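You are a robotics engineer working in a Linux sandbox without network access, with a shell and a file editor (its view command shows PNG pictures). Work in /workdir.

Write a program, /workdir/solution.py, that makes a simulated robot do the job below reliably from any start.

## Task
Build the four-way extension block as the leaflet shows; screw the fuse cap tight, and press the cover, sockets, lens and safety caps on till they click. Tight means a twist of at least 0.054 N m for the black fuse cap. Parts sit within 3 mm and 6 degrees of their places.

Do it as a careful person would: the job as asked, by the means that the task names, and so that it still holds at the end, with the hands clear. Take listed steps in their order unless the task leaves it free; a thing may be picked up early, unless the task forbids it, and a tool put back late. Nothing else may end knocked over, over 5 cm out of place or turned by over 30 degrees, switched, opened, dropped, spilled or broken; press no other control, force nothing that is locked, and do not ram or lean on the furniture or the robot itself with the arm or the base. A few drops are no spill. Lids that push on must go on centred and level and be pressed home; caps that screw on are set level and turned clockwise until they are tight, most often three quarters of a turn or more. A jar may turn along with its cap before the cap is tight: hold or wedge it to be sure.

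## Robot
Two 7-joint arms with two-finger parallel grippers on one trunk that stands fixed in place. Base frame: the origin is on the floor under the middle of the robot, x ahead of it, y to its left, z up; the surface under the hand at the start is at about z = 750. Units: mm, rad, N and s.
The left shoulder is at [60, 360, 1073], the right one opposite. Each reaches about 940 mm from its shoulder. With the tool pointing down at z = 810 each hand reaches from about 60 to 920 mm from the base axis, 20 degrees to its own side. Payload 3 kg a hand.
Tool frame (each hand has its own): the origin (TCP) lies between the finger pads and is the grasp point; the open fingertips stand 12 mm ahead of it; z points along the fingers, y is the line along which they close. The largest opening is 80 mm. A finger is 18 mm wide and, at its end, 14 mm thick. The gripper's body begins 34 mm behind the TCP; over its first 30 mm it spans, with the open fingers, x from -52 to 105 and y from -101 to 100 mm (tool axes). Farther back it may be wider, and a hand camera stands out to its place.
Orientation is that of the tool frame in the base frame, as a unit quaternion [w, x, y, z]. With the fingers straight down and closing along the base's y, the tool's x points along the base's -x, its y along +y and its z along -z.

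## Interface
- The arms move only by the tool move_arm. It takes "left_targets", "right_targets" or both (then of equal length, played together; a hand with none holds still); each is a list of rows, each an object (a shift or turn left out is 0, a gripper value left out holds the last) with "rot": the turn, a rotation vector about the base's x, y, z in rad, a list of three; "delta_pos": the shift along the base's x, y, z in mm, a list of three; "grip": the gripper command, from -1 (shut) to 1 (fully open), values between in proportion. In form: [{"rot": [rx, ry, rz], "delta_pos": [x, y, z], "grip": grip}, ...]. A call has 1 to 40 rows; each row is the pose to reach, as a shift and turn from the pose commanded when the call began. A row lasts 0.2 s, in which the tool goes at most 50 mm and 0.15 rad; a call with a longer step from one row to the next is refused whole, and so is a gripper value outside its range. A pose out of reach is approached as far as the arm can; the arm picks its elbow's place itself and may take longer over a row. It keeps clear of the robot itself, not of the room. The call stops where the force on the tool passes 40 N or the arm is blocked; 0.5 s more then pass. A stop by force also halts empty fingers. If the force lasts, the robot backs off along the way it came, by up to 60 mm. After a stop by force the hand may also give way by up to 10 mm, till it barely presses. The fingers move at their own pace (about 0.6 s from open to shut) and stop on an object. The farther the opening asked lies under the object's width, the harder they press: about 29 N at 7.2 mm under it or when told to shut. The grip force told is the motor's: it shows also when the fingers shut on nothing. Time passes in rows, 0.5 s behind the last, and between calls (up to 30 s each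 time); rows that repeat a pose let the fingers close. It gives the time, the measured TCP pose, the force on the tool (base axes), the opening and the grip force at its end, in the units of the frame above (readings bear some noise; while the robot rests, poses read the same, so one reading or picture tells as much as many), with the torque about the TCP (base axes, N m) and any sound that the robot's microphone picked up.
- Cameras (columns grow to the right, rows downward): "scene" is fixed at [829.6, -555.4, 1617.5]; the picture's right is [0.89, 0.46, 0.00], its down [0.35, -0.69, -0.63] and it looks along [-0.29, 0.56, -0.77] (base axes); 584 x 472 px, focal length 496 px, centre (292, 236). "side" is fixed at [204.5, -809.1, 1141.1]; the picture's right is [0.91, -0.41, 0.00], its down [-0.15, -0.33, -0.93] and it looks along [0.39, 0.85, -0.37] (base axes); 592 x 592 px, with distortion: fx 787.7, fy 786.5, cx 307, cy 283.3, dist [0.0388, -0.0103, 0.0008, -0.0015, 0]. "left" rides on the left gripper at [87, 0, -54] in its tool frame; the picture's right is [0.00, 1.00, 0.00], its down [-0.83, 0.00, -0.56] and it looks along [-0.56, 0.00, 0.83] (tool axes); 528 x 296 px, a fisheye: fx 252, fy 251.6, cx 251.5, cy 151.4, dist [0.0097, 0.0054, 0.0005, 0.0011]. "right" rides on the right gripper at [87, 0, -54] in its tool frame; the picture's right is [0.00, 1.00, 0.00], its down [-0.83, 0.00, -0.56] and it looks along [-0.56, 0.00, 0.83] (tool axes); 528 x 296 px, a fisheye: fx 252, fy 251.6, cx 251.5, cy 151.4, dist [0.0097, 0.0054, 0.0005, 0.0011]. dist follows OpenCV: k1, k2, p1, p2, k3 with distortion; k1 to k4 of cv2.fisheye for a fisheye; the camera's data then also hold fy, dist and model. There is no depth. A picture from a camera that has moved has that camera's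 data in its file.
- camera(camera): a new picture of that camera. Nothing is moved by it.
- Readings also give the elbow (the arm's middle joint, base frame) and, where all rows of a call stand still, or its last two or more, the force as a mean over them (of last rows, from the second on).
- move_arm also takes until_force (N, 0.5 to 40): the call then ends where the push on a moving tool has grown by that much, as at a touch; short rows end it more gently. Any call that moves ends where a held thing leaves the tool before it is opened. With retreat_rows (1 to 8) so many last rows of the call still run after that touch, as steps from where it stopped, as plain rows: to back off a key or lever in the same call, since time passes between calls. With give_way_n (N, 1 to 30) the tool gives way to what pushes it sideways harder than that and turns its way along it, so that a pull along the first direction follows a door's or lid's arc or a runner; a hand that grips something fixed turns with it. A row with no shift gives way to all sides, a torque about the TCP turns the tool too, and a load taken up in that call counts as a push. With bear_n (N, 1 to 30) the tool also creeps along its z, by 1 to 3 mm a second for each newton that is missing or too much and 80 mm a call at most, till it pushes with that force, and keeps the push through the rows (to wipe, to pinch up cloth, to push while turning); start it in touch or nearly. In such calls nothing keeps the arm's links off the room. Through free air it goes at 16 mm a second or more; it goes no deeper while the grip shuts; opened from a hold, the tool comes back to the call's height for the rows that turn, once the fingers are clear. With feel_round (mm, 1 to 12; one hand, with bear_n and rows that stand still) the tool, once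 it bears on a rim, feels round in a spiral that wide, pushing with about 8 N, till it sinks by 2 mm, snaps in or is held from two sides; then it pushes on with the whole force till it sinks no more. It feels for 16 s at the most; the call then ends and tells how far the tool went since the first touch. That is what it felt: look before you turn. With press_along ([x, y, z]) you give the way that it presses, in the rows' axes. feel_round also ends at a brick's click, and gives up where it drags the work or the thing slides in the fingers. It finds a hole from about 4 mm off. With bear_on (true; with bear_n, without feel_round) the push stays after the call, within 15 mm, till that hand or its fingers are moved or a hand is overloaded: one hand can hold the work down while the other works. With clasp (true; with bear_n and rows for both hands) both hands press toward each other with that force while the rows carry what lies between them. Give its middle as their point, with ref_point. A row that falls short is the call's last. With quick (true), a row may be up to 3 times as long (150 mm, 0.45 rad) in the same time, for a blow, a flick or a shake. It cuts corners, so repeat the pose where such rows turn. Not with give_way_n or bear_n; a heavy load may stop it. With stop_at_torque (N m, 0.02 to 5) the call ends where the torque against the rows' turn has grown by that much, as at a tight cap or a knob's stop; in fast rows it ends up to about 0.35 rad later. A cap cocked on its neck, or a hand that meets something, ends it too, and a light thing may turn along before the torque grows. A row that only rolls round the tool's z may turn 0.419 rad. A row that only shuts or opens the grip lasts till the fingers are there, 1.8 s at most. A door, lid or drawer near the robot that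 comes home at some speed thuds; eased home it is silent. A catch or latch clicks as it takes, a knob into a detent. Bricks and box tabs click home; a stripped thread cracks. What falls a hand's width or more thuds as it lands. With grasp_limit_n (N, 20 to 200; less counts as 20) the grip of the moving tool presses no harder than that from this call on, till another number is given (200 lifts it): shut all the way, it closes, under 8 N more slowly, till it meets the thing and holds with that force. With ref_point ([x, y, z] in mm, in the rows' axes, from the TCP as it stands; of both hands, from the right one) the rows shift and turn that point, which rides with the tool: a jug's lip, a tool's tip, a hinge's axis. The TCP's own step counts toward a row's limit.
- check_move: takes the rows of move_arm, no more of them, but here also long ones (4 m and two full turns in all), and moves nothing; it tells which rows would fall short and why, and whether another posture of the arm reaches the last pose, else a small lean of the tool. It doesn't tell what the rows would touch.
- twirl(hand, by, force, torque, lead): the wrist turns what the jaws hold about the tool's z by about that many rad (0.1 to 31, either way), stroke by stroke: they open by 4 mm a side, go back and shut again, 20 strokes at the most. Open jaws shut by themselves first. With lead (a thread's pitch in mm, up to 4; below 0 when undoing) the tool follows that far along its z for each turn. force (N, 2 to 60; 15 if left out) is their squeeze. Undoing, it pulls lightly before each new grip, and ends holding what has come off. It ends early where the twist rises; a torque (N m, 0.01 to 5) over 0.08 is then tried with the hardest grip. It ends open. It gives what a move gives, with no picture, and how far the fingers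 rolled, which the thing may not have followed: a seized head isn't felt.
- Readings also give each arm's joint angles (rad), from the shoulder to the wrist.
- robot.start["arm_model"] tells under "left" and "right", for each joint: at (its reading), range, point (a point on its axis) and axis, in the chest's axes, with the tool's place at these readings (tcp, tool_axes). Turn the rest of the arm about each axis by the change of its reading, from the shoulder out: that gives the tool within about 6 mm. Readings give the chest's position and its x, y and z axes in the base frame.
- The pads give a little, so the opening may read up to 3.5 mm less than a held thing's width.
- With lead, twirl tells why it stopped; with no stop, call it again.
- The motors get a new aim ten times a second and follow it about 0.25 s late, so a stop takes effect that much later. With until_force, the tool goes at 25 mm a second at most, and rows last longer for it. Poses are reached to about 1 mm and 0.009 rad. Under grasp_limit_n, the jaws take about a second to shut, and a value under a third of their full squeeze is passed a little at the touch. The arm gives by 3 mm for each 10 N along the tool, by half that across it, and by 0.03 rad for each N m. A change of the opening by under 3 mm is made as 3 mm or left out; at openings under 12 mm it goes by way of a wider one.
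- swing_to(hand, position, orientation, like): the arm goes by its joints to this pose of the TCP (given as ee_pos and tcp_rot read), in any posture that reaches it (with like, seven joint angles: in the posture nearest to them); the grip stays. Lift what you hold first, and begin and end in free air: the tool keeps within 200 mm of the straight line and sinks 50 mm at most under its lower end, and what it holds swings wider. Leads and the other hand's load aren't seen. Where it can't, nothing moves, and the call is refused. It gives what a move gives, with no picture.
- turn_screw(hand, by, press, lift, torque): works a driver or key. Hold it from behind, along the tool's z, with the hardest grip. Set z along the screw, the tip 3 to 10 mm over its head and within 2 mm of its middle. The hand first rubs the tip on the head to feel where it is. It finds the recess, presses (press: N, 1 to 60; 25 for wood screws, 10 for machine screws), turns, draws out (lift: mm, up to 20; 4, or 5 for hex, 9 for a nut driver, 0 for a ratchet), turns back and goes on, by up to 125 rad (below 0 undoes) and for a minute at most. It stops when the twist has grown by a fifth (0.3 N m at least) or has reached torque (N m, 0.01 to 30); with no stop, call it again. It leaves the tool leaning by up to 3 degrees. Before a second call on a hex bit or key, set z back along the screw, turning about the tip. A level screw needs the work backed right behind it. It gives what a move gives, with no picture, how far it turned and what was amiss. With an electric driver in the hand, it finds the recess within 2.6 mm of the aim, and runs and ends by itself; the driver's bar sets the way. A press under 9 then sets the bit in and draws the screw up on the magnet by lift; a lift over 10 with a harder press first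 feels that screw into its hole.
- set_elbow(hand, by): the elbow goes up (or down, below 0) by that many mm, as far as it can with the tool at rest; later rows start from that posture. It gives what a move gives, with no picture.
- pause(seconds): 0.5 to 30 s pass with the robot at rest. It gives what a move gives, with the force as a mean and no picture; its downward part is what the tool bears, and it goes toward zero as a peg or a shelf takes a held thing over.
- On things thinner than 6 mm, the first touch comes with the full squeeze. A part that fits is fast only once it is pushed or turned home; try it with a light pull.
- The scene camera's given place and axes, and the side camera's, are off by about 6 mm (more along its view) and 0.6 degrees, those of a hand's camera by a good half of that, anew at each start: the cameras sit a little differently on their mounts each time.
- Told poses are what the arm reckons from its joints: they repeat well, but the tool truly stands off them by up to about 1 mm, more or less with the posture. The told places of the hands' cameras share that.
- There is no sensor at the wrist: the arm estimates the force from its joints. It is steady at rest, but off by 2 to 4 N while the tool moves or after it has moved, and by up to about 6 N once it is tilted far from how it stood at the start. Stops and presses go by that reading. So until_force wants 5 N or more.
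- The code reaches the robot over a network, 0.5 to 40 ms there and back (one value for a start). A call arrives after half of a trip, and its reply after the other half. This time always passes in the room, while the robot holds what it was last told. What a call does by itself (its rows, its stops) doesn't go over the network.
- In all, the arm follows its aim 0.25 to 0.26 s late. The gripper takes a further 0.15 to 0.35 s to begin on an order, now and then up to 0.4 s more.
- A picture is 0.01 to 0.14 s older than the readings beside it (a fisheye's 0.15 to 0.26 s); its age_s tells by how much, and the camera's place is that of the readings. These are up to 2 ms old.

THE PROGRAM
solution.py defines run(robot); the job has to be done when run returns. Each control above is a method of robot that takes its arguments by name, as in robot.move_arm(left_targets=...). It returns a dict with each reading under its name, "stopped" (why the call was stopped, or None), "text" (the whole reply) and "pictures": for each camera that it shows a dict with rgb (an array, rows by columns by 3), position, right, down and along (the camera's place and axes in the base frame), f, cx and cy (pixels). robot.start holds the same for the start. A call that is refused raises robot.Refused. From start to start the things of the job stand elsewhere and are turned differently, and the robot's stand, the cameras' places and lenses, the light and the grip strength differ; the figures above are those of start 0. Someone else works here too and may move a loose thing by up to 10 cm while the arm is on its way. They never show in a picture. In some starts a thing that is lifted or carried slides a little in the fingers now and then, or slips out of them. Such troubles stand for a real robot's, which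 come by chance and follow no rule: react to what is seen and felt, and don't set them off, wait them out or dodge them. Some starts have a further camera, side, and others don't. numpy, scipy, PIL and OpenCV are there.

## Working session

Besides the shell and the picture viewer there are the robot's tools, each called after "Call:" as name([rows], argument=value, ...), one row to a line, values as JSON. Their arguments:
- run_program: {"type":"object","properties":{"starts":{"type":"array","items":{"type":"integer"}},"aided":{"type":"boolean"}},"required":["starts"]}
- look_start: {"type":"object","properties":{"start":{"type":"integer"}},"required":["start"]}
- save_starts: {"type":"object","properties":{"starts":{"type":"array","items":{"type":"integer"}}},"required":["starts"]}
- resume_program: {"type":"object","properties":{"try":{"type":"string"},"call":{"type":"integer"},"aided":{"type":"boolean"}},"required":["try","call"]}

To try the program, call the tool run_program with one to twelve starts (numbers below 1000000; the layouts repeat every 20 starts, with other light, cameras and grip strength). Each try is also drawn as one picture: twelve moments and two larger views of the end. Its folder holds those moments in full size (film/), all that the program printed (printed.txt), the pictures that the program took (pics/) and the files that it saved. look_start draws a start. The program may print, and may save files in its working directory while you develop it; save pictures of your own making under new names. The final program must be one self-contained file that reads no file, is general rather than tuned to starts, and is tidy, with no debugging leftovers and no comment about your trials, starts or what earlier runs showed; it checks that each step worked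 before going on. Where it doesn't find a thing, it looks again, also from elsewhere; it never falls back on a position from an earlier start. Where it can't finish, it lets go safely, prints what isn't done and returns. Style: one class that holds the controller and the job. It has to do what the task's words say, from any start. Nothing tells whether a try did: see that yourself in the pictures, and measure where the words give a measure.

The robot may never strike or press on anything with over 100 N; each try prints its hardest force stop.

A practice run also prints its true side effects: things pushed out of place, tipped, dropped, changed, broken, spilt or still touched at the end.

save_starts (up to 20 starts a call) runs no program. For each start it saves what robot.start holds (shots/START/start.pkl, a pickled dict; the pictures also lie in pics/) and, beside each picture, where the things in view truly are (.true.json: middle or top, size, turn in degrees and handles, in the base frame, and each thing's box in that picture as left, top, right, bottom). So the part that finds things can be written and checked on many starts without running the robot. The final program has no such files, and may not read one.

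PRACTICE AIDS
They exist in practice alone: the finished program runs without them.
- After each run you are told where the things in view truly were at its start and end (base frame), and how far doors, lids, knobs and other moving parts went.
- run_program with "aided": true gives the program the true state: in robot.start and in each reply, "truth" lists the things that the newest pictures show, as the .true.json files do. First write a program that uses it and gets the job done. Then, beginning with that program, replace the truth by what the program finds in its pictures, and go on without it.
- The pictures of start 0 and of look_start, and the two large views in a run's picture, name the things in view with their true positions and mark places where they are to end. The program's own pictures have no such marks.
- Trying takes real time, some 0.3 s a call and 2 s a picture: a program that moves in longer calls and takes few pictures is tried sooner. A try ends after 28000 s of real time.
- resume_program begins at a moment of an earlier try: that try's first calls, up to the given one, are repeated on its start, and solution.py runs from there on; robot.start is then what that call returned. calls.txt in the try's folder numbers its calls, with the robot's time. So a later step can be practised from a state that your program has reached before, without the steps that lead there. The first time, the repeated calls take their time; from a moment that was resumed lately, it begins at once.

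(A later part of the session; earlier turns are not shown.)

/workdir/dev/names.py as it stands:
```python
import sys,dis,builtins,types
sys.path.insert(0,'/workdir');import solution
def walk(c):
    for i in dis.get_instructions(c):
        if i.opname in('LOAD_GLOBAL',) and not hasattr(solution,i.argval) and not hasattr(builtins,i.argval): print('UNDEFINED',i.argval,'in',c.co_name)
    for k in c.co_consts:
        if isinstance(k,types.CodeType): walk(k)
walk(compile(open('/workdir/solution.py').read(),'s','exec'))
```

```bash
cd /workdir && sed -n 1,360p src/d_job.py
```

```text
# ----------------------------------------------------------------------------------- arms

UPPER_ARM, FOREARM, LONGEST_STRETCH = 327, 393, 710
ROLL_MIDDLE, ROLL_RANGE = -0.785, 2.6
PARKED = [0, -0.76, 0, 2.88, 0, 1.02, 0]
# The joints' shares in a swivel of the elbow, and the third joint's angle that keeps it a little inward.
SWIVEL = np.array([-0.8, 0, 1, 0, -0.85, 0, -0.45])
TUCKED = -0.32


def wrist_of(arm, tool):
    """For a tool pose: the wrist's distance from the shoulder and, with the elbow up, the last joint's angle."""
    shoulder = carry(inverse(tool), arm.shoulder) + (0, 0, 207)
    stretch = np.hypot(length(shoulder[:2]) - 88, shoulder[2])
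    slope = np.arccos(np.clip((stretch ** 2 + FOREARM ** 2 - UPPER_ARM ** 2) / (2 * FOREARM * stretch), 0.3, 1))
    forearm = shoulder + stretch * np.tan(slope) * tool[2, :3]
    return stretch, wrapped(arm.side * np.arctan2(forearm[1], forearm[0]), ROLL_MIDDLE)


def effort(arm, tool):
    """How awkward a tool pose, and the way down to it, is for the arm; infinite out of reach."""
    stretch, roll = wrist_of(arm, tool)
    roll_range = ROLL_RANGE - 0.6 * (tool[2, 2] > -0.5)
    if max(stretch, wrist_of(arm, raised(tool, 60))[0]) > LONGEST_STRETCH or abs(roll - ROLL_MIDDLE) > roll_range:
        return np.inf
    return 0.04 * roll ** 2 + stretch / 2000 + max(stretch - 685, 0) / 50


def fingers_of(arm, tool):
    return [(FINGER, tool @ spin(z=turn) @ shift(y=arm.opening / 2)) for turn in (0, np.pi)]


def has_room(tool, width, obstacles):
    return not any(collide(*pair) for pair in itertools.product(obstacles, hand_bodies(tool, width)))


def approach(arm, kind, grip, pose, obstacles):
    """The easiest of a part's like poses at which the hand has room for a grip: (effort, pose)."""
    poses = like_poses(kind, pose)
    for cost, n in sorted((effort(arm, like @ grip.frame), n) for n, like in enumerate(poses)):
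        if cost < np.inf and has_room(poses[n] @ grip.frame, grip.width, obstacles):
            return cost, poses[n]
    return np.inf, None


def within_reach(arm, tool):
    """The tool pose, drawn toward the shoulder as far as it takes to reach it."""
    for _ in range(200):
        if wrist_of(arm, tool)[0] > LONGEST_STRETCH + 3:
            tool = shift(*3 * unit(arm.shoulder[:2] - tool[:2, 3])) @ tool
    return tool


def posture_of(arm, tool):
    """A tool pose as x, y, z, lean about x and y, and yaw; the yaw is one that the wrist can make."""
    axis = np.cross((0, 0, -1), tool[:3, 2])
    lean = unit(axis) * np.arctan2(length(axis), -tool[2, 2])
    level = spin(*-lean) @ tool @ DOWN
    outward = np.arctan2(*(tool[:2, 3] - arm.shoulder[:2])[::-1])
    yaw = wrapped(np.arctan2(level[1, 0], level[0, 0]), outward + arm.side * ROLL_MIDDLE)
    return np.r_[tool[:3, 3], lean[:2], yaw]


def tool_at(posture):
    return shift(*posture[:3]) @ spin(*posture[3:5]) @ spin(z=posture[5]) @ DOWN


# ------------------------------------------------------------------------------------ job

TOUCH_N, PRESS_N = 7, 30
CAP_TORQUE, CAP_PITCH, CAP_TURNS = 0.12, 1.5, 3
MEETING = np.array([480, -60, TABLE_Z + 230])
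SLIPS = (0, 0), (4, 0), (-4, 0), (0, 4), (0, -4)
SPIRAL = np.reshape([(0.16 * angle * np.sin(angle), 0.16 * angle * np.cos(angle))
                     for angle in np.sqrt(np.arange(1, 61) * 9.0)], (-1, 3, 2))


class Job:
    """Drives both arms and keeps track of the block, the loose parts and the fitted ones."""

    def __init__(self, robot):
        self.robot = robot
        self.arms = [Record(name=name, side=side, mount=MOUNT, gain=None, block=None, held=None,
                            shoulder=np.add(robot.start["chest position"], robot.start["arm_model"][name]["point"][0]))
                     for name, side in (("left", 1), ("right", -1))]
        self.block = shift(z=TABLE_Z + BOARD_THICKNESS)
        self.loose, self.fitted, self.decoys = [], [], []
        self.covered = np.mgrid[-100:215:5, -440:440:5, 0:1].reshape(3, -1).T
        self.clicks, self.lost_at = 0, np.zeros(3)
        self.note(robot.start)
        for arm in self.arms:
            arm.aim = arm.pose

    def run(self):
        try:
            self.find_block()
            self.take_stock()
            for kind, goal in LEAFLET[len(self.fitted):]:
                self.fit(kind, goal)
            print("The extension block is built.")
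        except (RuntimeError, self.robot.Refused) as trouble:
            print(f"Stopped: {trouble}. Not fitted: {', '.join(kind.name for kind, _ in LEAFLET[len(self.fitted):])}.")
        for arm in self.arms:
            with contextlib.suppress(RuntimeError, self.robot.Refused):
                if arm.held:
                    self.set_down(arm, arm.held.way.source)
                self.park(arm)

    # ---- moving

    def note(self, reply):
        """Takes the readings of a reply."""
        for arm in self.arms:
            arm.pose = shift(*reply[arm.name + "_ee_pos"])
            arm.pose[:3, :3] = Rotation.from_quat(np.roll(reply[arm.name + "_tcp_rot"], -1)).as_matrix()
            arm.opening, arm.joints = reply[arm.name + "_opening"], np.array(reply[arm.name + "_joint angles"])
            if arm.held and arm.opening < min(arm.held.opening - 3, 0.6 * arm.held.opening):
                arm.held = None
        self.listen(reply)

    def listen(self, reply):
        self.clicks += any(line.startswith("heard") and ("snap" in line or "click" in line)
                           for line in reply["text"].splitlines())

    def move(self, arm, poses, opening=None, touching=False, **options):
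        """Plays tool poses as rows and tells whether they ran to their end.

        arm.aim is where the last command puts the tool in free air; readings there correct it."""
        steps = [step_between(arm.aim, pose) for pose in poses]
        grip = {} if opening is None else {"grip": min(opening, 80) / 40 - 1}
        rows = [{"delta_pos": step[:3].tolist(), "rot": step[3:].tolist(), **grip} for step in steps]
        reply = self.robot.move_arm(**{arm.name + "_targets": rows}, **options)
        self.note(reply)
        finished = not reply["stopped"] and "out of reach" not in reply["text"]
        error = step_between(poses[-1], arm.pose)
        share = 1 if not finished else 0 if touching else 1 if length(error[:3]) > 2 else 0.3
        arm.aim = nudge(poses[-1], share * error)
        return finished

    def swing(self, arm, tool, joints):
        """Goes by the joints to a tool pose, in the posture nearest to the given one."""
        orientation = np.roll(Rotation.from_matrix(tool[:3, :3]).as_quat(), 1)
        with contextlib.suppress(self.robot.Refused):
            self.note(self.robot.swing_to(hand=arm.name, position=tool[:3, 3].tolist(),
                                          orientation=orientation.tolist(), like=list(map(float, joints))))
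            arm.aim = arm.pose

    def clear_above(self, arm, tool):
        """The tool pose, raised till the hand and what it holds pass over everything."""
        bodies = hand_bodies(tool, arm.opening) + ([(arm.held.body, tool @ arm.held.pose)] if arm.held else [])
        lowest = min(carry(pose, body.corners)[:, 2].min() for body, pose in bodies)
        highest = max(carry(pose, body.corners)[:, 2].max() for body, pose in self.things())
        return raised(tool, max(highest + 12 - lowest, 0))

    def travel(self, arm, target, opening=None):
        """Goes up, across and down to a tool pose, and tells whether it got there."""
        start, end = posture_of(arm, arm.aim), posture_of(arm, target)
        count = int(max(length(end[:3] - start[:3]) / 38, length(end[3:] - start[3:]) / 0.13)) + 2
        across = [within_reach(arm, self.clear_above(arm, tool_at(posture)))
                  for posture in np.linspace(start, end, count)]
        corners = [arm.aim, *across]
        path = [pose for leg in zip(corners, corners[1:]) for pose in straight(*leg)]
        for n in range(0, len(path), 10):
            if not self.move(arm, path[n:n + 10], opening):
                return False
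            if abs(arm.joints[2] - TUCKED) > 0.25:
                self.swing(arm, arm.aim, arm.joints + (TUCKED - arm.joints[2]) * SWIVEL)
        return misfit(FINGER, path[-1], target) < 0.5 or self.move(arm, straight(arm.aim, target), opening)

    def lower(self, arm, target, force, stride=2.0):
        """Sinks to a tool pose, or till the push grows by force; gives the height left over it."""
        self.move(arm, straight(arm.aim, target, stride)[:40], touching=True, until_force=force)
        return arm.pose[2, 3] - target[2, 3]

    def set_opening(self, arm, opening):
        if not self.move(arm, [arm.aim], opening, touching=True):
            self.move(arm, [arm.aim], opening, touching=True)

    def rise(self, arm, by):
        self.move(arm, straight(arm.aim, raised(arm.aim, by), 15))

    def park(self, arm):
        """Takes a hand out of the other one's way."""
        rest = shift(*arm.shoulder + (300, 10 * arm.side, -50)) @ DOWN
        if misfit(FINGER, arm.pose, rest) > 10:
            self.travel(arm, within_reach(arm, raised(self.clear_above(arm, arm.aim), 30)))
            self.swing(arm, rest, PARKED)
        if misfit(FINGER, arm.pose, rest) > 10 and not self.travel(arm, rest):
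            raise RuntimeError(f"the {arm.name} arm is blocked")

    def other(self, arm):
        return self.arms[arm is self.arms[0]]

    # ---- seeing

    def things(self, block=None, without=None):
        """The block and the loose parts, as (body, pose)."""
        block = self.block if block is None else block
        return [(BASE.body, block), *[(kind.body, block @ goal) for kind, goal in self.fitted],
                *[(item.body, item.pose) for item in self.loose if item is not without]]

    def ground(self, place):
        """The height of the mat or the table at a place."""
        under = carry(inverse(self.block), [[*place, self.block[2, 3] - BOARD_THICKNESS / 2]])
        return self.block[2, 3] - BOARD_THICKNESS * (gap_to(BOARD, under)[0] > 0)

    def look(self, arm):
        """A new view from a hand at rest."""
        self.note(self.robot.pause(seconds=0.5))
        reply = self.robot.camera(camera=arm.name)
        self.listen(reply)
        view = view_of(reply["pictures"][arm.name])
        view.tool = view.eye @ inverse(MOUNT)
        view.tool[:3, 3] = arm.pose[:3, 3]
        view.eye = view.tool @ arm.mount
        view.gain = white_balance(view) if arm.gain is None else arm.gain
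        view.screens = fingers_of(arm, view.tool)
        if all(other.gain is not None for other in self.arms):
            shown = pixels_at(view.image, project(view.lens, carry(inverse(view.eye) @ self.block, self.covered)))
            self.covered = self.covered[likeness(shown * view.gain, "mat") < 0.6]
        return view

    def look_from(self, arm, tool, opening=80):
        self.park(self.other(arm))
        self.travel(arm, within_reach(arm, self.clear_above(arm, tool)), opening)
        return self.look(arm)

    def find_pads(self, arm, view):
        """Roughly places a hand's camera by where it shows the open finger pads."""
        guesses = [view.tool @ MOUNT @ shift(*offset) @ inverse(MOUNT)
                   for offset in itertools.product((-4, 0, 4), (-4, 0, 4), (-10, 0, 10))]
        bare = Record(**{**vars(view), "eye": view.tool @ MOUNT, "screens": []})
        pads = clearest(measure([bare], OPEN_PADS, guess, (6, 6, 6, 1e-4, 1e-4, 1e-4), reaches=(7, 5, 3, 2))
                        for guess in guesses)
        arm.mount = inverse(pads.pose) @ bare.eye
        view.eye = view.tool @ arm.mount

    def find_block(self):
        """Looks over the table for the base, then measures it with each hand."""
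        for x, y in ((560, 130), (560, -60), (640, 280), (400, 200), (400, -200), (620, -280)):
            arm = self.arms[y < 0]
            view = self.look_from(arm, shift(x, y, TABLE_Z + 220) @ DOWN)
            self.find_pads(arm, view)
            found = search(view, BASE.stances, lambda place: TABLE_Z + BOARD_THICKNESS, np.array([x + 60, y]), 300, tries=6)
            if found and found[0].score > CLEAR and all(self.calibrate(arm, found[0].pose) for arm in self.arms):
                self.block = nudge(self.arms[0].block, step_between(*[arm.block for arm in self.arms]) / 2)
                return
        raise RuntimeError("the base was not found")

    def calibrate(self, arm, block):
        """Finds how the camera sits on a hand, and where that hand has the base, from views all round."""
        views, arm.block = [], block
        for y, z, yaw in ((60, 210, 0), (105, 130, 0), (105, 80, 60), (105, 80, -90), (105, 110, -165)):
            tool = shift(*carry(arm.block, (0, 0, z)) + (0, arm.side * y, 0)) @ spin(z=arm.side * yaw * DEG) @ DOWN
            views.append(self.look_from(arm, tool))
            if len(views) == 1:
                self.find_pads(arm, views[0])
            sights = [sight(view, BASE.body) for view in views] + [(view, OPEN_PADS, []) for view in views]

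            def mount_and_block(step):
                return nudge(np.eye(4), step[:6]) @ arm.mount, nudge(arm.block, step[6:])

            def place(step):
                mount, base = mount_and_block(step)
                return [inverse(view.tool @ mount) @ base for view in views] + [inverse(mount)] * len(views)

            spread = (1, 1, 1, 0.006, 0.006, 0.006, 8, 8, 2, 1e-4, 1e-4, 0.03)
            fit = fit_edges(sights, place, spread, (7, 5, 4, 3, 2, 2))
            arm.mount, arm.block = mount_and_block(fit.unknowns)
        arm.gain, arm.home = views[0].gain, arm.block
        return fit.quality > 0.4

    def survey(self):
        """Views of the whole work place, one by one."""
        for arm in self.arms[::-1]:
            for x, y in ((50, 130), (50, 350), (-140, 350), (-140, 130)):
                yield self.look_from(arm, shift(*self.block[:3, 3] + (x, arm.side * y, 150)) @ DOWN)

    def spot(self, kind, views, fallen=False):
        """Adds the parts of a kind that are still missing, as far as the views show them."""
        stances = kind.stances + kind.falls if fallen else kind.stances
        tries = 14 if fallen and kind is FUSE else 8 if kind is SOCKET else 2 + fallen
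        found = [item for view in views for item in
                 search(view, stances, self.ground, carry(view.tool, (-35, 0, 0))[:2], 210, self.things(), tries)]
        for item in found:
            item.kind, item.examined = kind, fallen
            item.score *= 0.7 ** self.doubts(item) * (1 + 0.4 * (fallen and length(middle(item) - self.lost_at) < 130))
        for item in apart(found)[:self.missing(kind) + fallen]:
            if self.missing(kind) and (not fallen or self.examine(item)):
                self.loose.append(item)
            elif self.missing(kind):
                self.doubt(item)

    def doubt(self, item):
        """Gives up a finding that a closer look has not borne out."""
        self.decoys.append(middle(item))
        self.forget(item)

    def doubts(self, item):
        """How often a closer look at this place has shown nothing."""
        return sum(length(middle(item) - place) < 15 for place in self.decoys)

    def examine(self, item):
        """Finds how a part that may have fallen lies, from views all round; tells whether it is there."""
        kind, centre, others = item.kind, middle(item), self.things()
        arm = min(self.arms, key=lambda arm: length(arm.shoulder - centre))
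        yaw = np.arctan2(*(centre - arm.shoulder)[1::-1]) + arm.side * ROLL_MIDDLE
        views = [self.look_from(arm, shift(*centre) @ shift(z=45) @ spin(z=yaw + arm.side * turn) @ DOWN)
                 for turn in (-2, 0, 2)]
        guesses = [guess for view in views for way in kind.stances + kind.falls
                   for guess in search(view, [way], self.ground, centre[:2], 25 + kind.body.span.max() / 4, others, 2)]
        lying, leaning = ([measure(views, guess.body, guess.pose, spread, others, reaches=WIDE * 2)
                           for guess in guesses] for spread in (FLAT, ASKEW))
        found = [seen for seen in lying + leaning if seen.score > 0.8 * CLEAR]
        for seen in lying:
            seen.score *= 1.15
        if found:
            seen = max(found, key=lambda seen: seen.score * seen.support ** 0.5)
            item.body, item.pose = seen.body, seen.pose
        return bool(found)

    def missing(self, kind):
        return sum(other is kind for other, _ in LEAFLET[len(self.fitted):]) - len(self.stock(kind))

    def stock(self, kind):
        return [item for item in self.loose if item.kind is kind]

    def forget(self, item):
        self.loose = [other for other in self.loose if other is not item]

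    def take_stock(self, lost=None):
        """Finds the loose parts, beginning with those that are hardest to mistake."""
        views, self.loose = list(self.survey()), []
        for kind in (COVER, SWITCH, GREEN, BLUE, BROWN, SAFETY_CAP, SOCKET, LENS, INLET, FUSE_CAP, FUSE):
            if self.missing(kind) and kind is not lost:
                self.spot(kind, views)
        if lost:
            self.spot(lost, views, fallen=True)

    def track_block(self, arm, view):
        """Measures the block anew, by its outermost parts that sit fast."""
        members = [(BASE, np.eye(4)), *self.fitted]
        fast = [n for n, (kind, _) in enumerate(members) if kind is COVER or kind is SOCKET] or [0]
        things = self.things(arm.block) + ([(arm.held.body, view.tool @ arm.held.pose)] if arm.held else [])
        sights = [sight(view, things[n][0], things[:n] + things[n + 1:]) for n in fast]

        def fit_from(start, spread, support=20):
            fit = fit_edges(sights, lambda step: [back @ nudge(start, step) @ members[n][1] for n in fast], spread)
            return Record(pose=nudge(start, fit.unknowns), score=fit.quality * min(1, fit.support / support),
                          support=max(fit.support, support))

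        flat, back = levelled(arm.block, arm.home[2, 3]), inverse(view.eye)
        seen = clearest(fit_from(start, (1, 1, 0.2, 1e-4, 1e-4, 0.005)) for start in (flat, arm.home))
        seen = unless_beaten(seen, [fit_from(shift(x, y, 1) @ flat, (3, 3, 1.5, 0.01, 0.03, 0.015), seen.support)
                                    for x, y in ((0, 0), (0, 7), (0, -7), (5, 0), (-5, 0))])
        if seen.score > CLEAR:
            arm.block = seen.pose

    def track_held(self, arm, view):
        """Measures how the part sits in the fingers: as it was gripped, unless it clearly slid."""
```

```bash
cd /workdir && sed -n 361,720p src/d_job.py
```

```text
        held = arm.held

        def fit_from(pose, spread):
            return measure([view], held.body, pose, spread, self.things(arm.block), frame=view.tool)

        gripped = view.tool @ held.gripped
        seen = unmoved = fit_from(gripped, (0.5, 0.3, 0.1, 1e-3, 1e-3, 1e-3))
        sunk = [fit_from(raised(gripped, -drop), (0.4, 0.3, 1.5, 1e-3, 1e-3, 1e-3)) for drop in (0, 3, 7)]
        seen = unless_beaten(seen, sunk)
        seen = unless_beaten(seen, [fit_from(shift(*x * view.tool[:3, 0]) @ seen.pose, (2, 0.3, 0.2, 1e-3, 1e-3, 1e-3))
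                                    for x in (-4, 0, 4)])
        if held.body.span[:2].min() > BROAD:
            seen = unless_beaten(seen, [fit_from(view.tool @ spin(y=turn) @ inverse(view.tool) @ seen.pose,
                                                 (2, 0.3, 1, 1e-3, 0.1, 1e-3)) for turn in (-0.1, 0, 0.1)])
        held.pose = inverse(view.tool) @ seen.pose
        if seen is not unmoved:
            held.gripped = held.pose

    # ---- planning

    def obstacles(self, item):
        return [(BOARD, self.block), (SURROUNDINGS, self.block), *self.things(without=item)]

    def transfer(self, arms, item, start, end, final, also=()):
        """The cheapest way to take a part from one pose, also clear of some bodies there, to another."""
        obstacles, best = self.obstacles(item), Record(cost=np.inf, arm=None, item=item)
        for grip, arm in itertools.product(item.kind.grips, arms):
            straight_on = grip.exact and (grip.frame[2, 2] < -0.999 or item.kind is not FUSE_CAP)
            if grip.cost >= best.cost or final and not straight_on:
                continue
            taking, source = approach(arm, item.kind, grip, start, [*also, *obstacles])
            if grip.cost + taking < best.cost:
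                leaving, target = approach(arm, item.kind, grip, end, obstacles)
                if grip.cost + taking + leaving < best.cost:
                    best = Record(cost=grip.cost + taking + leaving, arm=arm, item=item, grip=grip, source=source,
                                  target=inverse(self.block) @ target, final=final, onward=None)
        return best

    def rescue(self, arms, item, goal):
        """A way to pick up a fallen part and pass it to the other hand, which takes it the right way up."""
        kind, obstacles, options = item.kind, self.obstacles(item), []
        for hold, source, arm in itertools.product(kind.holds, like_poses(kind, item.pose), arms):
            tool = source @ hold.frame
            if tool[2, 2] < -0.68:
                cost = hold.cost + effort(arm, tool) + 6 * (1 + tool[2, 2]) + 4 * abs(tool[2, 1])
                options.append(Record(cost=20 + cost, arm=arm, item=item, grip=hold, source=source, final=False))
        places = [place @ spin(z=turn) for place in itertools.islice(self.free_places(item), 0, 9, 3)
                  for turn in (0, np.pi)]
        for way in sorted(options, key=lambda way: way.cost):
            if way.cost == np.inf or not has_room(way.source @ way.grip.frame, way.grip.width, obstacles):
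                continue
            lean = way.arm.side * max(np.arcsin(np.clip(way.grip.frame[2, 2], -1, 1)), 0)
            offers = [shift(*MEETING) @ spin(x=lean) @ spin(z=n * np.pi / 4) @ way.grip.frame for n in range(8)]
            handy = unit(MEETING - way.arm.shoulder) - (0, 0, 3)
            way.offer = min(offers, key=lambda tool: effort(way.arm, tool) - 2 * tool[:3, 2] @ handy)
            for end in [goal] if kind.tippy else places:
                way.onward = self.transfer([self.other(way.arm)], item, way.offer @ inverse(way.grip.frame), end,
                                           kind.tippy, hand_bodies(way.offer, way.grip.width))
                if way.onward.arm:
                    return way
        return Record(cost=np.inf, arm=None, item=item)

    def free_places(self, item):
        """Poses on bare mat where a part can be set down, the handiest for both arms first."""
        body, others = item.kind.body, self.things(without=item)
        places = [self.block @ shift(x, y) for x in (-76, 0, 90, 130, 180) for y in range(-400, 401, 40)]
        for pose in sorted(places, key=lambda pose: max(length(pose[:3, 3] - arm.shoulder) for arm in self.arms)):
            covered = carry(inverse(pose) @ self.block, self.covered)[:, :2]
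            if not (np.abs(covered) < body.span[:2] / 2 + 14).all(1).any() and not any(
                    collide((body, pose), other) for other in others):
                yield pose

    def plan(self, arms, item, goal):
        """The next transfer for a part: to its goal, or to a place where it can be gripped anew."""
        goal = self.block @ goal
        best = self.transfer(arms, item, item.pose, goal, True)
        detour = 12 if item.kind.tippy else 2
        tries = 3 if best.cost > detour + 1 else 0
        for place in self.free_places(item) if tries else ():
            first = self.transfer(arms, item, item.pose, place, False)
            if first.cost < np.inf:
                first.cost += detour + self.transfer(self.arms, item, place, goal, True).cost
            best = min(best, first, key=lambda way: way.cost)
            tries -= 1 if first.cost < np.inf else 0.2
            if tries <= 0:
                break
        return best if best.cost < np.inf else self.rescue(arms, item, goal)

    # ---- taking

    def settle(self, views, item):
        """A loose part's pose from two views: level on what bears it, unless it clearly leans."""
        others, centre = self.things(without=item), middle(item)
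        ray = (centre - views[0].eye[:3, 3]) / (centre[2] - views[0].eye[2, 3])
        poses = [levelled(shift(*(z + way.rest[2, 3] - item.pose[2, 3]) * ray) @ item.pose @ inverse(way.rest), z)
                 @ spin(z=turn) @ way.rest
                 for way in stances_near(item) for z in levels_near(self.ground, centre) for turn in (0, np.pi)]
        flat = clearest(measure(views, item.body, pose, (3, 3, 0.15, 1e-4, 1e-4, 0.15), others, reaches=WIDE)
                        for pose in poses)
        leaning = [measure(views, item.body, shift(*z * ray) @ item.pose, FREE, others, reaches=WIDE)
                   for z in (-6, 0, 6)]
        return unless_beaten(flat, leaning, 1.1 if item.body.span[:2].min() > BROAD else 1.4)

    def confirm(self, view, item):
        """Updates a loose part's pose from a close view; tells whether it shows clearly."""
        others, radius = self.things(without=item), 20 + item.body.span.max() / 4
        seen = clearest([measure([view], item.body, shift(*slip) @ item.pose, FLAT, others) for slip in SLIPS]
                        + search(view, stances_near(item), self.ground, middle(item)[:2], radius, others))
        there = seen.score > (0.8 if item.examined else 1.2) * CLEAR
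        if there:
            item.body, item.pose = seen.body, seen.pose
        return there

    def look_for(self, arm, kind):
        """Looks round under a hand for a part that is not where it was thought to be."""
        self.lost_at = np.r_[arm.pose[:2, 3], self.block[2, 3]]
        views = [self.look_from(arm, shift(*self.lost_at) @ spin(z=arm.side * yaw) @ shift(-30, 0, 150) @ DOWN)
                 for yaw in (-1.6, 0)]
        self.spot(kind, views, fallen=True)

    def take(self, way, goal):
        """Looks closely at a part and picks it up; gives the transfer begun, or None."""
        arm, item, expected = way.arm, way.item, middle(way.item)
        above = raised(way.source @ way.grip.frame, 55)
        asides = sorted((above @ spin(z=turn) for turn in (-0.8, 0.8)),
                        key=lambda tool: abs(wrist_of(arm, tool)[1] - ROLL_MIDDLE))
        first = self.look_from(arm, asides[self.doubts(item) % 2])
        if not self.confirm(first, item):
            return self.doubt(item)
        limit, way = way.cost + 2, self.plan([arm], item, goal)
        if way.cost > limit or length(middle(item) - expected) > 20:
            return None
        second = self.look_from(arm, raised(way.source @ way.grip.frame, 25), way.grip.width + 14)
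        item.pose = self.settle([first, second], item).pose
        seen = measure([second], item.body, item.pose, (1, 1, 0.01, 1e-4, 1e-4, 0.03), self.things(without=item))
        if seen.score < (FAINT if item.examined else 0.85 * CLEAR):
            return self.doubt(item)
        item.pose = seen.pose
        way = self.plan([arm], item, goal)
        return way if way.cost < limit + 2 and self.pinch(way) else None

    def pinch(self, way):
        """Lowers the fingers round a measured part and lifts it; tells whether they got it."""
        arm, tool = way.arm, way.source @ way.grip.frame
        if not self.travel(arm, raised(tool, 22), way.grip.width + 9) or self.lower(arm, tool, TOUCH_N, 4) > 2.5:
            self.rise(arm, 30)
            self.take_stock(way.item.kind)
            return False
        self.grasp(way, tool)
        self.forget(way.item)
        self.rise(arm, 25)
        return arm.held is not None

    def grasp(self, way, tool):
        """Closes the fingers near a tool pose; they stay shut only where they meet the part's width."""
        arm, grip = way.arm, way.grip
        self.set_opening(arm, 0)
        if abs(arm.opening - grip.width + 0.7) > min(2.5, grip.width / 2):
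            self.set_opening(arm, max(arm.opening, grip.width) + 8)
            return
        offset = step_between(np.eye(4), inverse(arm.pose) @ tool) * (1, 0, 1, 0, 1, 0)
        pose = nudge(np.eye(4), offset) @ inverse(grip.frame)
        arm.held = Record(body=way.item.kind.body, pose=pose, gripped=pose, way=way, opening=arm.opening)

    def hand_over(self, way):
        """Passes a part from the hand that picked it up to the other one; gives the onward transfer, or None."""
        giver, onward, taker = way.arm, way.onward, way.onward.arm
        self.bring(giver, way.offer)
        if not giver.held:
            return None
        frame = way.grip.frame @ inverse(way.offer) @ onward.source @ onward.grip.frame
        pose = giver.pose @ giver.held.pose
        if self.travel(taker, pose @ frame @ shift(z=-90), onward.grip.width + 14):
            self.move(taker, straight(taker.aim, pose @ frame @ shift(z=-28), 20))
            view = self.look(taker)
            seen = measure([view], way.item.kind.body, pose, (1, 1, 1, 0.02, 0.02, 0.02), fingers_of(giver, giver.pose))
            tool = (seen.pose if seen.score > CLEAR else pose) @ frame
            self.lower(taker, tool, TOUCH_N, 4)
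            self.grasp(onward, tool)
        leaver = giver if taker.held else taker
        leaver.held = None
        self.set_opening(leaver, max(leaver.opening + 8, 13))
        self.move(leaver, straight(leaver.aim, leaver.aim @ shift(z=-80), 20))
        self.park(leaver)
        if taker.held:
            onward.source = next(self.free_places(way.item), way.source)
            return onward
        self.set_down(giver, way.source)
        return None

    # ---- fitting

    def bring(self, arm, tool):
        """Carries the held part to a tool pose; an arm that is hindered starts afresh from its rest."""
        for _ in range(2):
            if self.travel(arm, tool) or not arm.held:
                return
            self.park(arm)
        raise RuntimeError(f"the {arm.name} arm is blocked")

    def line_up(self, arm, target, heights):
        """Brings the held part over a pose on the block; gives the tool pose that seats it, or None."""
        for height in heights:
            if arm.held:
                self.bring(arm, raised(arm.block @ target @ inverse(arm.held.pose), height))
            view = self.look(arm)
            if not arm.held:
                return None
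            self.track_held(arm, view)
            self.track_block(arm, view)
        return arm.block @ target @ inverse(arm.held.pose)

    def rub(self, arm, seat, offsets):
        """Slides the held part through offsets from its seat under a light push; tells whether it sank."""
        height = arm.pose[2, 3]
        self.move(arm, [shift(x, y, height - seat[2, 3] - 1.8) @ seat for x, y in offsets], touching=True)
        return arm.pose[2, 3] < height - 0.6

    def insert(self, arm, kind, seat):
        """Lowers the held part into its place, feeling round where it catches; tells whether it is in."""
        clicks, pressed = self.clicks, 0
        self.move(arm, straight(arm.aim, raised(seat, kind.travel + 3)))
        for arc in [None, *SPIRAL]:
            if not arm.held:
                return False
            if arc is not None and not self.rub(arm, seat, arc):
                continue
            left = self.lower(arm, shift(z=seat[2, 3] - arm.aim[2, 3] - 4) @ arm.aim, TOUCH_N) - 4
            if kind.clicks and left < kind.slack and self.clicks == clicks:
                self.press(arm)
                pressed += 1
            if self.clicks > clicks or pressed > 1 or left < kind.slack and not kind.clicks:
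                return True
        return pressed > 0

    def press(self, arm, force=PRESS_N):
        self.lower(arm, raised(arm.aim, -20), force, 1.0)

    def release(self, arm):
        """Takes the load off the fingers, opens them and rises."""
        arm.held = None
        self.move(arm, [shift(*arm.pose[:3, 3] - arm.aim[:3, 3]) @ arm.aim], touching=True)
        self.set_opening(arm, max(arm.opening + 8, 13))
        self.rise(arm, 35)

    def set_down(self, arm, pose):
        """Leaves the held part at a pose on the table."""
        seat = self.line_up(arm, inverse(arm.block) @ pose, [22])
        if seat is not None:
            self.lower(arm, raised(seat, -5), TOUCH_N)
        if arm.held:
            kind = arm.held.way.item.kind
            self.loose += [] if kind.tippy else [Record(kind=kind, body=kind.body, pose=pose, examined=False)]
            self.release(arm)

    def twirl(self, arm, by):
        """Turns the fuse cap; gives how far the fingers rolled and whether the twist stopped them."""
        reply = self.robot.twirl(hand=arm.name, by=by, torque=CAP_TORQUE, lead=float(np.sign(by)) * CAP_PITCH)
        self.note(reply)
        arm.aim = arm.pose
        return reply["fingers rolled"], "torque" in (reply["stopped"] or "")

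    def screw_tight(self, arm):
        """Runs the cap down its whole thread and gives it a last twist; tells whether it is tight."""
        rolled = 0
        for _ in range(8):
            turn, stopped = self.twirl(arm, 24)
            rolled += turn
            if arm.opening < 5:
                return False
            if stopped and turn < 0.5 and rolled > (CAP_TURNS - 0.7) * 2 * np.pi:
                self.set_opening(arm, 0)
                self.move(arm, [arm.aim @ spin(z=0.03 * n) for n in range(1, 6)], touching=True)
                return True
            if stopped and turn < 0.5:
                self.twirl(arm, -rolled - 0.5)
                rolled = 0
        return False

    def prod(self, arm, point):
        """Presses on a point of the block with the shut fingers."""
        ways = [shift(*carry(arm.block, point)) @ spin(z=yaw) @ grip.frame
                for grip in PRODS for yaw in np.arange(4) * np.pi / 4]
        tool = min(ways, key=lambda tool: effort(arm, tool) + 30 * (1 + tool[2, 2]))
        self.travel(arm, raised(tool, 12), 0)
        self.lower(arm, raised(tool, -4), TOUCH_N)
        self.press(arm, PRESS_N + 5)
        self.rise(arm, 35)

    def inspect(self, arm, kind, goal):
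        """Where a part that was let go at its goal has come to lie, or None if it is not there."""
        view = self.look(arm)
        self.fitted.append((kind, goal))
        self.track_block(arm, view)
        self.fitted.pop()
        home, others, tip = arm.block @ goal, self.things(arm.block), min(kind.travel / kind.body.span[1], 0.2)
        seen = measure([view], kind.body, home, (1.5, 1.5, 0.3, 1e-3, 1e-3, 0.04), others)
        rivals = [measure([view], kind.body, home @ shift(z=share * kind.travel) @ spin(x=turn), FREE, others)
                  for share, turn in ((0, 0), (1, 0), (0.5, tip), (0.5, -tip))]
        seen = unless_beaten(seen, [rival for rival in rivals if rival.pose[2, 3] > home[2, 3] - 2], 1.5)
        return seen if seen.score > FAINT else None

    def mount(self, way):
        """Brings the held part home; tells whether it sits there as it should."""
        arm, kind, clicks = way.arm, way.item.kind, self.clicks
        for heights in ((30, 6), (6,), (6,)):
            seat = self.line_up(arm, way.target, np.add(heights, kind.travel))
            if seat is None:
                return False
            if self.insert(arm, kind, seat):
                break
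        else:
            if arm.held:
                self.set_down(arm, way.source)
            return False
        fast = self.screw_tight(arm) if kind is FUSE_CAP else False
        self.release(arm)
        seen = self.inspect(arm, kind, way.target)
        sits = seen is not None and misfit(kind.body, seen.pose, arm.block @ way.target) < 3.5
        for y in (-53, 78, -153) if kind is COVER else (0,):
            if sits and kind.clicks and self.clicks == clicks:
                self.prod(arm, carry(way.target, (0, y, kind.body.high[2])))
        if self.clicks > clicks if kind.clicks else fast if kind is FUSE_CAP else sits:
            return True
        if seen is not None:
            self.loose.append(Record(kind=kind, body=kind.body, pose=seen.pose, examined=True))
        return False

    def fit(self, kind, goal):
        """Does one step of the leaflet.  Of like parts, one that lies at the goal goes first, then the lowest."""
        for _ in range(12):
            there = [item for item in self.stock(kind) if length((item.pose - self.block @ goal)[:3, 3]) < 30]
            ways = [self.plan(self.arms, item, goal) for item in there or self.stock(kind)]
            first = min(ways, key=lambda way: way.cost + way.item.pose[2, 3] / 10, default=None)
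            if first is None or first.arm is None:
                self.take_stock(kind)
                continue
            way = self.take(first, goal)
            if way and way.onward:
                way = self.hand_over(way)
            if way and not way.final:
                self.set_down(way.arm, self.block @ way.target)
            elif way and self.mount(way):
                self.fitted.append((kind, goal))
                return
            if self.missing(kind):
                self.look_for((way or first).arm, kind)
        raise RuntimeError(f"the {kind.name} could not be fitted")


PRODS = grips("y", 0, 0)


def run(robot):
    Job(robot).run()
```

```bash
cd /workdir && cat dev/tail.py dev/build.sh dev/ev.py dev/f.sh
```

```text
# ======== dev only
import pickle,time,traceback,os,sys
np.set_printoptions(precision=1,suppress=True,linewidth=220)
LOG=None;VIEWS=[];CALLS=[0];TRUTH={};JOB=[None]
KEYS={'inlet':'inlet','switch':'switch','brown rail':'brown','green rail':'green c','blue rail':'blue c','cover':'block cover','fuse':'cartridge','fuse cap':'fuse cap','lens':'lens','socket':'socket','safety cap':'safety','base':'block base'}
ALLK=[BASE,INLET,SWITCH,BROWN,GREEN,BLUE,COVER,FUSE,FUSE_CAP,LENS,SOCKET,SAFETY_CAP]
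def log(*a):
    if LOG: print(f'[{CALLS[0]}]',*a,file=LOG,flush=True)
def fs(s): return '('+' '.join(f'{v:.1f}' for v in s[:3])+'|'+' '.join(f'{v/DEG:.1f}' for v in s[3:])+')'
def fp(p): return fs(step_between(np.eye(4),p))
def fv(v): return '('+' '.join(f'{x:.1f}' for x in v)+')'
def kind_by_body(b): return [k for k in ALLK if k.body is b or any(w.body is b for w in k.stances)][0]
def tr(body,pose):
    k=kind_by_body(body);m=carry(pose,(k.body.low+k.body.high)/2)
    L=[t for t in TRUTH.get('now',[]) if KEYS[k.name] in t['name'] and 'centre' in t]
    if not L: return ''
    t=min(L,key=lambda t:length(m-t['centre']));p=360/k.turns
    return f"T-err{fv(m-t['centre'])} yaw {(np.arctan2(pose[1,0],pose[0,0])/DEG-t['yaw']-90+p/2)%p-p/2:.0f} Ttilt {t['tilt']}"
def truths(v,k): return [t for t in (v.truth or []) if KEYS[k.name] in t['name'] and 'yaw' in t]
SLIPAT=[None];RNG=[None]
def slip(f,kw):
    h='left' if 'left_targets' in kw else 'right';arm=JOB[0].arms[h=='right'];key=h+'_targets'
    who=[x.name for x in traceback.extract_stack()]
    if not arm.held or not('bring' in who or 'pinch' in who): return f(**kw)
    name=arm.held.way.item.kind.name
    if 'pinch' in who:
        SLIPAT[0]=None
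        if SLIP.get(name,0)>0 and not arm.held.way.onward: SLIP[name]-=1;SLIPAT[0]=RNG[0].uniform(*SLIPD)
    if SLIPAT[0] is None: return f(**kw)
    rows=kw[key];P=np.array([[0,0,0]]+[r['delta_pos'] for r in rows]);d=np.cumsum(length(np.diff(P,axis=0)))
    if d[-1]<SLIPAT[0]: SLIPAT[0]-=d[-1];return f(**kw)
    k=int(np.searchsorted(d,SLIPAT[0]));SLIPAT[0]=None
    rows=[dict(r) for r in rows[:k+2]]
    for r in rows[max(k-1,0):]: r['grip']=max(arm.opening+7,13)/40-1
    f(**{key:rows});o=f(**{key:[{'grip':-1}]});o['stopped']='EMULATED: the held thing left the tool';return o
class Spy:
    def __init__(s,r): s.r=r;s.start=r.start;s.Refused=r.Refused
    def __getattr__(s,n):
        f=getattr(s.r,n)
        def g(**kw):
            try: o=slip(f,kw) if n=='move_arm' and SLIP else f(**kw)
            except s.Refused as e: log('REFUSED',n,str(e)[:200]);raise
            CALLS[0]+=1
            who=[x.name for x in traceback.extract_stack()[:-1] if hasattr(Job,x.name) and x.name not in('move','run','fit')]
            if n=='camera':
                if o.get('truth'): TRUTH['now']=o['truth']
                return o
            if n=='pause' and 'heard' not in o['text']: return o
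            h=kw.get('hand') or ('left' if 'left_targets' in kw else 'right')
            extra=[t[:110] for t in o['text'].split('\n') if not t.startswith(('left_','right_','chest','time_s','left joints','right joints','stopped','stops so far'))]
            st=o['stopped'] and ('touch' if 'as much as was asked' in o['stopped'] else o['stopped'][:150])
            log('  ' if who[-1:] not in(['travel'],['rise'],['swing']) or st or extra else '    ~','/'.join(who[-2:]),h[0],f"t{o['time_s']:.0f}",fv(o[h+'_ee_pos']),'F',fv(o[h+'_force']),'op',o[h+'_opening'],*(['E',fv(o[h+'_elbow']),np.round(o[h+'_joint angles'],2).tolist()] if ELBOW else [f"E{o[h+'_elbow'][1]:.0f}"]),st or '',extra or '')
            return o
        return g
def wrap(name,before=None,after=None):
    if not hasattr(Job,name): return
    f=getattr(Job,name)
    def g(self,*a,**k):
        c=before(self,*a,**k) if before else None
        r=f(self,*a,**k)
        if after: after(self,r,c,*a,**k)
        return r
    setattr(Job,name,g)
SHARED=[x for k in ALLK for x in [k,k.body]+[w.body for w in k.stances]+list(k.stances)]+[FINGER]
class Pk(pickle.Pickler):
    def persistent_id(s,o):
        if isinstance(o,Record):
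            for k in ALLK:
                if o is k: return ('k',k.name)
                if o is k.body: return ('b',k.name)
                for i,w in enumerate(k.stances):
                    if o is w.body: return ('sb',k.name,i)
                    if o is w: return ('s',k.name,i)
            if o is FINGER: return ('f',)
            if hasattr(o,'lens'): return ('v',{k:v for k,v in vars(o).items() if k not in('image','valid')})
class Up(pickle.Unpickler):
    def persistent_load(s,p):
        if p[0]=='f': return FINGER
        if p[0]=='v':
            v=view_of(p[1]['lens']);vars(v).update(p[1]);return v
        k=[k for k in ALLK if k.name==p[1]][0]
        return k if p[0]=='k' else k.body if p[0]=='b' else k.stances[p[2]] if p[0]=='s' else k.stances[p[2]].body
def dump(o,f):
    with open(f,'wb') as h: Pk(h).dump(o)
def undump(f): return Up(open(f,'rb')).load()
import io
def blob(o):
    b=io.BytesIO();Pk(b).dump(o);return b.getvalue()
def unblob(b): return Up(io.BytesIO(b)).load()
REC={'views':{},'states':{}}
def state(j,views=True): return {k:v for k,v in vars(j).items() if k!='robot' and (views or k!='survey_views')}
def a_look(j,v,c,arm):
    v.n=CALLS[0];v.hand=arm.name;v.truth=TRUTH.get('now');v.who='/'.join(x.name for x in traceback.extract_stack() if hasattr(Job,x.name) and x.name not in('run','look','look_from'))
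    REC['views'][v.n]=blob((v,state(j,False)))
LAST=[]
_measure=measure
def measure(*a,**k):
    r=_measure(*a,**k);LAST.append(r);del LAST[300:-60];return r
_fit=fit_edges;LF=[None]
def fit_edges(*a,**k):
    LF[0]=_fit(*a,**k);return LF[0]
def b_fit(j,kind,goal,*a):
    log('=====',kind.name,len(j.fitted),f'cpu {time.process_time():.0f}');REC['states'][CALLS[0]]=blob(state(j,False))
def install():
    wrap('look',None,a_look)
    wrap('fit',b_fit)
    wrap('calibrate',None,lambda j,r,c,arm,b:log('calib',arm.name,r,f'q{LF[0].quality:.2f}',fs(step_between(MOUNT,arm.mount)),fp(arm.block),tr(BASE.body,arm.block)))
    wrap('spot',lambda j,*a,**k:len(j.loose),lambda j,r,c,kind,*a,**k:[log('spot',kind.name,f'{i.score:.2f}',fp(i.pose)) for i in j.loose[c:]] or log('spot',kind.name,'NONE'))
    wrap('track_block',lambda *a:UB.clear(),lambda j,r,c,arm,*a:log(' block',*UB,fp(arm.block),tr(BASE.body,arm.block)))
    wrap('track_held',lambda j,arm,*a:(UB.clear(),arm.held.gripped)[1],lambda j,r,c,arm,v,*a:log(' held',*UB,fp(arm.held.pose@inverse(c)),tr(arm.held.body,v.tool@arm.held.pose)))
    wrap('settle',lambda *a:UB.clear(),lambda j,r,c,*a:log(' settle',*UB,fp(r.pose)))
    wrap('confirm',lambda *a:LAST.clear(),lambda j,r,c,v,it:log(' confirm',r,f'{max(i.score for i in LAST[:5]):.2f} {max(i.score for i in LAST):.2f}',fp(it.pose)))
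    wrap('pinch',lambda j,w:log(' pinch',w.arm.name,'final' if w.final else 'RESCUE' if w.onward else 'RELAY',f'cost {w.cost:.1f} w{w.grip.width} s{LAST[-1].score:.2f}',fs(posture_of(w.arm,w.source@w.grip.frame)),'->',fs(posture_of(w.arm,w.offer if w.onward else j.block@w.target@w.grip.frame)),tr(w.item.body,w.source)),lambda j,r,c,w:r or log(' PINCH FAILED'))
    wrap('examine',None,lambda j,r,c,it:log(' EXAMINE',r,it.kind.name,f'tilt {np.arccos(np.clip(it.pose[2,2],-1,1))/DEG:.0f}',fv(middle(it)),tr(it.body,it.pose)))
    wrap('hand_over',lambda j,w:log(' handover',f'w{w.onward.grip.width} cost {w.onward.cost:.1f}',fs(posture_of(w.onward.arm,w.onward.source@w.onward.grip.frame))),lambda j,r,c,w:r or log(' HANDOVER FAILED'))
    wrap('take',None,lambda j,r,c,*a:r or log(' TAKE FAILED',f'{LAST[-1].score:.2f}' if LAST else ''))
    wrap('insert',lambda j,arm,k,seat,*a:log(' seat',fv(seat[:3,3])),lambda j,r,c,*a:r or log(' INSERT FAILED'))
    wrap('inspect',None,lambda j,r,c,arm,k,g,*a:log(' inspect',UB[-1],*(['NONE'] if r is None else [fs(step_between(arm.block@g,r.pose)),f'misfit {misfit(k.body,r.pose,arm.block@g):.1f}']),tr(k.body,j.block@g)))
    wrap('screw_tight',lambda *a:log(' capyaw',[t['yaw'] for t in TRUTH.get('now',[]) if 'fuse cap' in t['name']]))
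    wrap('mount',None,lambda j,r,c,*a:r or log(' MOUNT FAILED'))
UB=[]
_ub=unless_beaten
def unless_beaten(e,rv,*a):
    r=_ub(e,rv,*a);UB.append(f"{e.score:.2f}{'>' if r is e else '<<'}{clearest(rv).score if rv else 0:.2f}");return r
def run(robot):
    global LOG
    LOG=open('log.txt','w');install();j=JOB[0]=Job(Spy(robot));RNG[0]=np.random.default_rng(int(robot.start['left_ee_pos'][0]*10)+SEED)
    if NSLIP: SLIP.update({str(k):1 for k in RNG[0].choice(POOL,NSLIP,replace=False)});log('SLIP',SLIP)
    try:
        if RESUME:
            R=pickle.load(open(RESUME[0],'rb'));vars(j).update(unblob(R['states'][RESUME[1]]));[vars(a).setdefault('examined',False) for a in j.loose];j.note(robot.start);CALLS[0]=RESUME[1]
            j.find_block=lambda:None;ts=j.take_stock
            def once(*a): del j.take_stock,j.find_block
            j.take_stock=once
        if STOP: del LEAFLET[STOP:]
        if EXPERIMENT: EXPERIMENT(j)
        else: j.run()
    except Exception: log(traceback.format_exc());print(traceback.format_exc()[-600:])
    log('END',f'cpu {time.process_time():.0f}');pickle.dump(REC,open('rec.pkl','wb'))
RESUME=None;STOP=None;EXPERIMENT=None;ELBOW=False;SLIP={};SLIPD=(15,160);SEED=0;NSLIP=0;POOL=['inlet','switch','green rail','brown rail','cover','fuse','fuse cap','lens','socket','safety cap']
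#!/bin/bash
# usage: build.sh [extra python lines]
cd /workdir; cat src/[a-d]_*.py dev/tail.py > solution.py; for l in "$@"; do echo "$l" >> solution.py; done; python3 dev/names.py
import sys,glob,re
for d in sorted(glob.glob(f'/workdir/runs/{sys.argv[1]}*/log.txt')):
    L=open(d).read().split('\n');o=[];step='';cnt={};emax=0
    def flush():
        if cnt: o.append(step+':'+','.join(f'{k}{"x"+str(len(v)) if len(v)>1 else ""}@{v[0]}' for k,v in cnt.items()))
    for l in L:
        m=re.match(r'\[(\d+)\]',l)
        if not m: continue
        if '=====' in l: flush();cnt={};step=l.split('===== ')[1].split(' cpu')[0].replace(' ','');continue
        e=re.search(r' l t\d+ .* E(-?\d+)',l)
        if e: emax=max(emax,int(e.group(1)))
        for k,p in (('TAKE','TAKE FAILED'),('PINCH','PINCH FAILED'),('INS','INSERT FAILED'),('MOUNT','MOUNT FAILED'),('relay','RELAY'),('rescue','RESCUE'),('HAND','HANDOVER FAILED'),('exam','EXAMINE True'),('EXAM','EXAMINE False'),('rub','insert/rub'),('prod','prod/lower'),('LOST','left the'),('LOST2','slipped'),('thud','thud'),('LEANT','leant'),('BLOCKED','blocked'),('REACH','out of reach'),('REF','REFUSED'),('TB','Traceback'),('stock','spot cover'),('FORCE','40 N')):
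            if p in l and not (k=='stock' and not step): cnt.setdefault(k,[]).append(m.group(1))
        if ' held ' in l and '<<' in l: cnt.setdefault('slid',[]).append(m.group(1)+re.search(r'\([^)]*\)',l).group(0))
        if ' settle ' in l and '<<' in l: cnt.setdefault('lean',[]).append(m.group(1))
        if ' inspect ' in l and '<<' in l: cnt.setdefault('insp',[]).append(m.group(1))
        t=re.search(r'T-err\(([^)]*)\)',l)
        if t and (' pinch ' in l or ' held ' in l or ' block ' in l) and max(abs(float(x)) for x in t.group(1).split())>2.2: cnt.setdefault('ERR'+l.split()[1],[]).append(m.group(1)+'('+t.group(1)+')')
        if 'capyaw' in l: cnt['yaw']=[l.split('capyaw ')[1]]
    flush();print(d.split('/')[-2][9:],f'E{emax}',' | '.join(o))
f () 
{ 
    awk -F'[][]' -v a=$2 -v b=$3 '$2>=a&&$2<=b' runs/$1/log.txt | grep -v -E "$4" | sed -E 's/-0\.0/0/g; s/ 0\.0/ 0/g' | cut -c1-190;
    echo
}
```

```bash
cd /workdir && export OMP_NUM_THREADS=1 && dev/build.sh "NSLIP=3;POOL=POOL[5:]"
```

```text
(no output)
```

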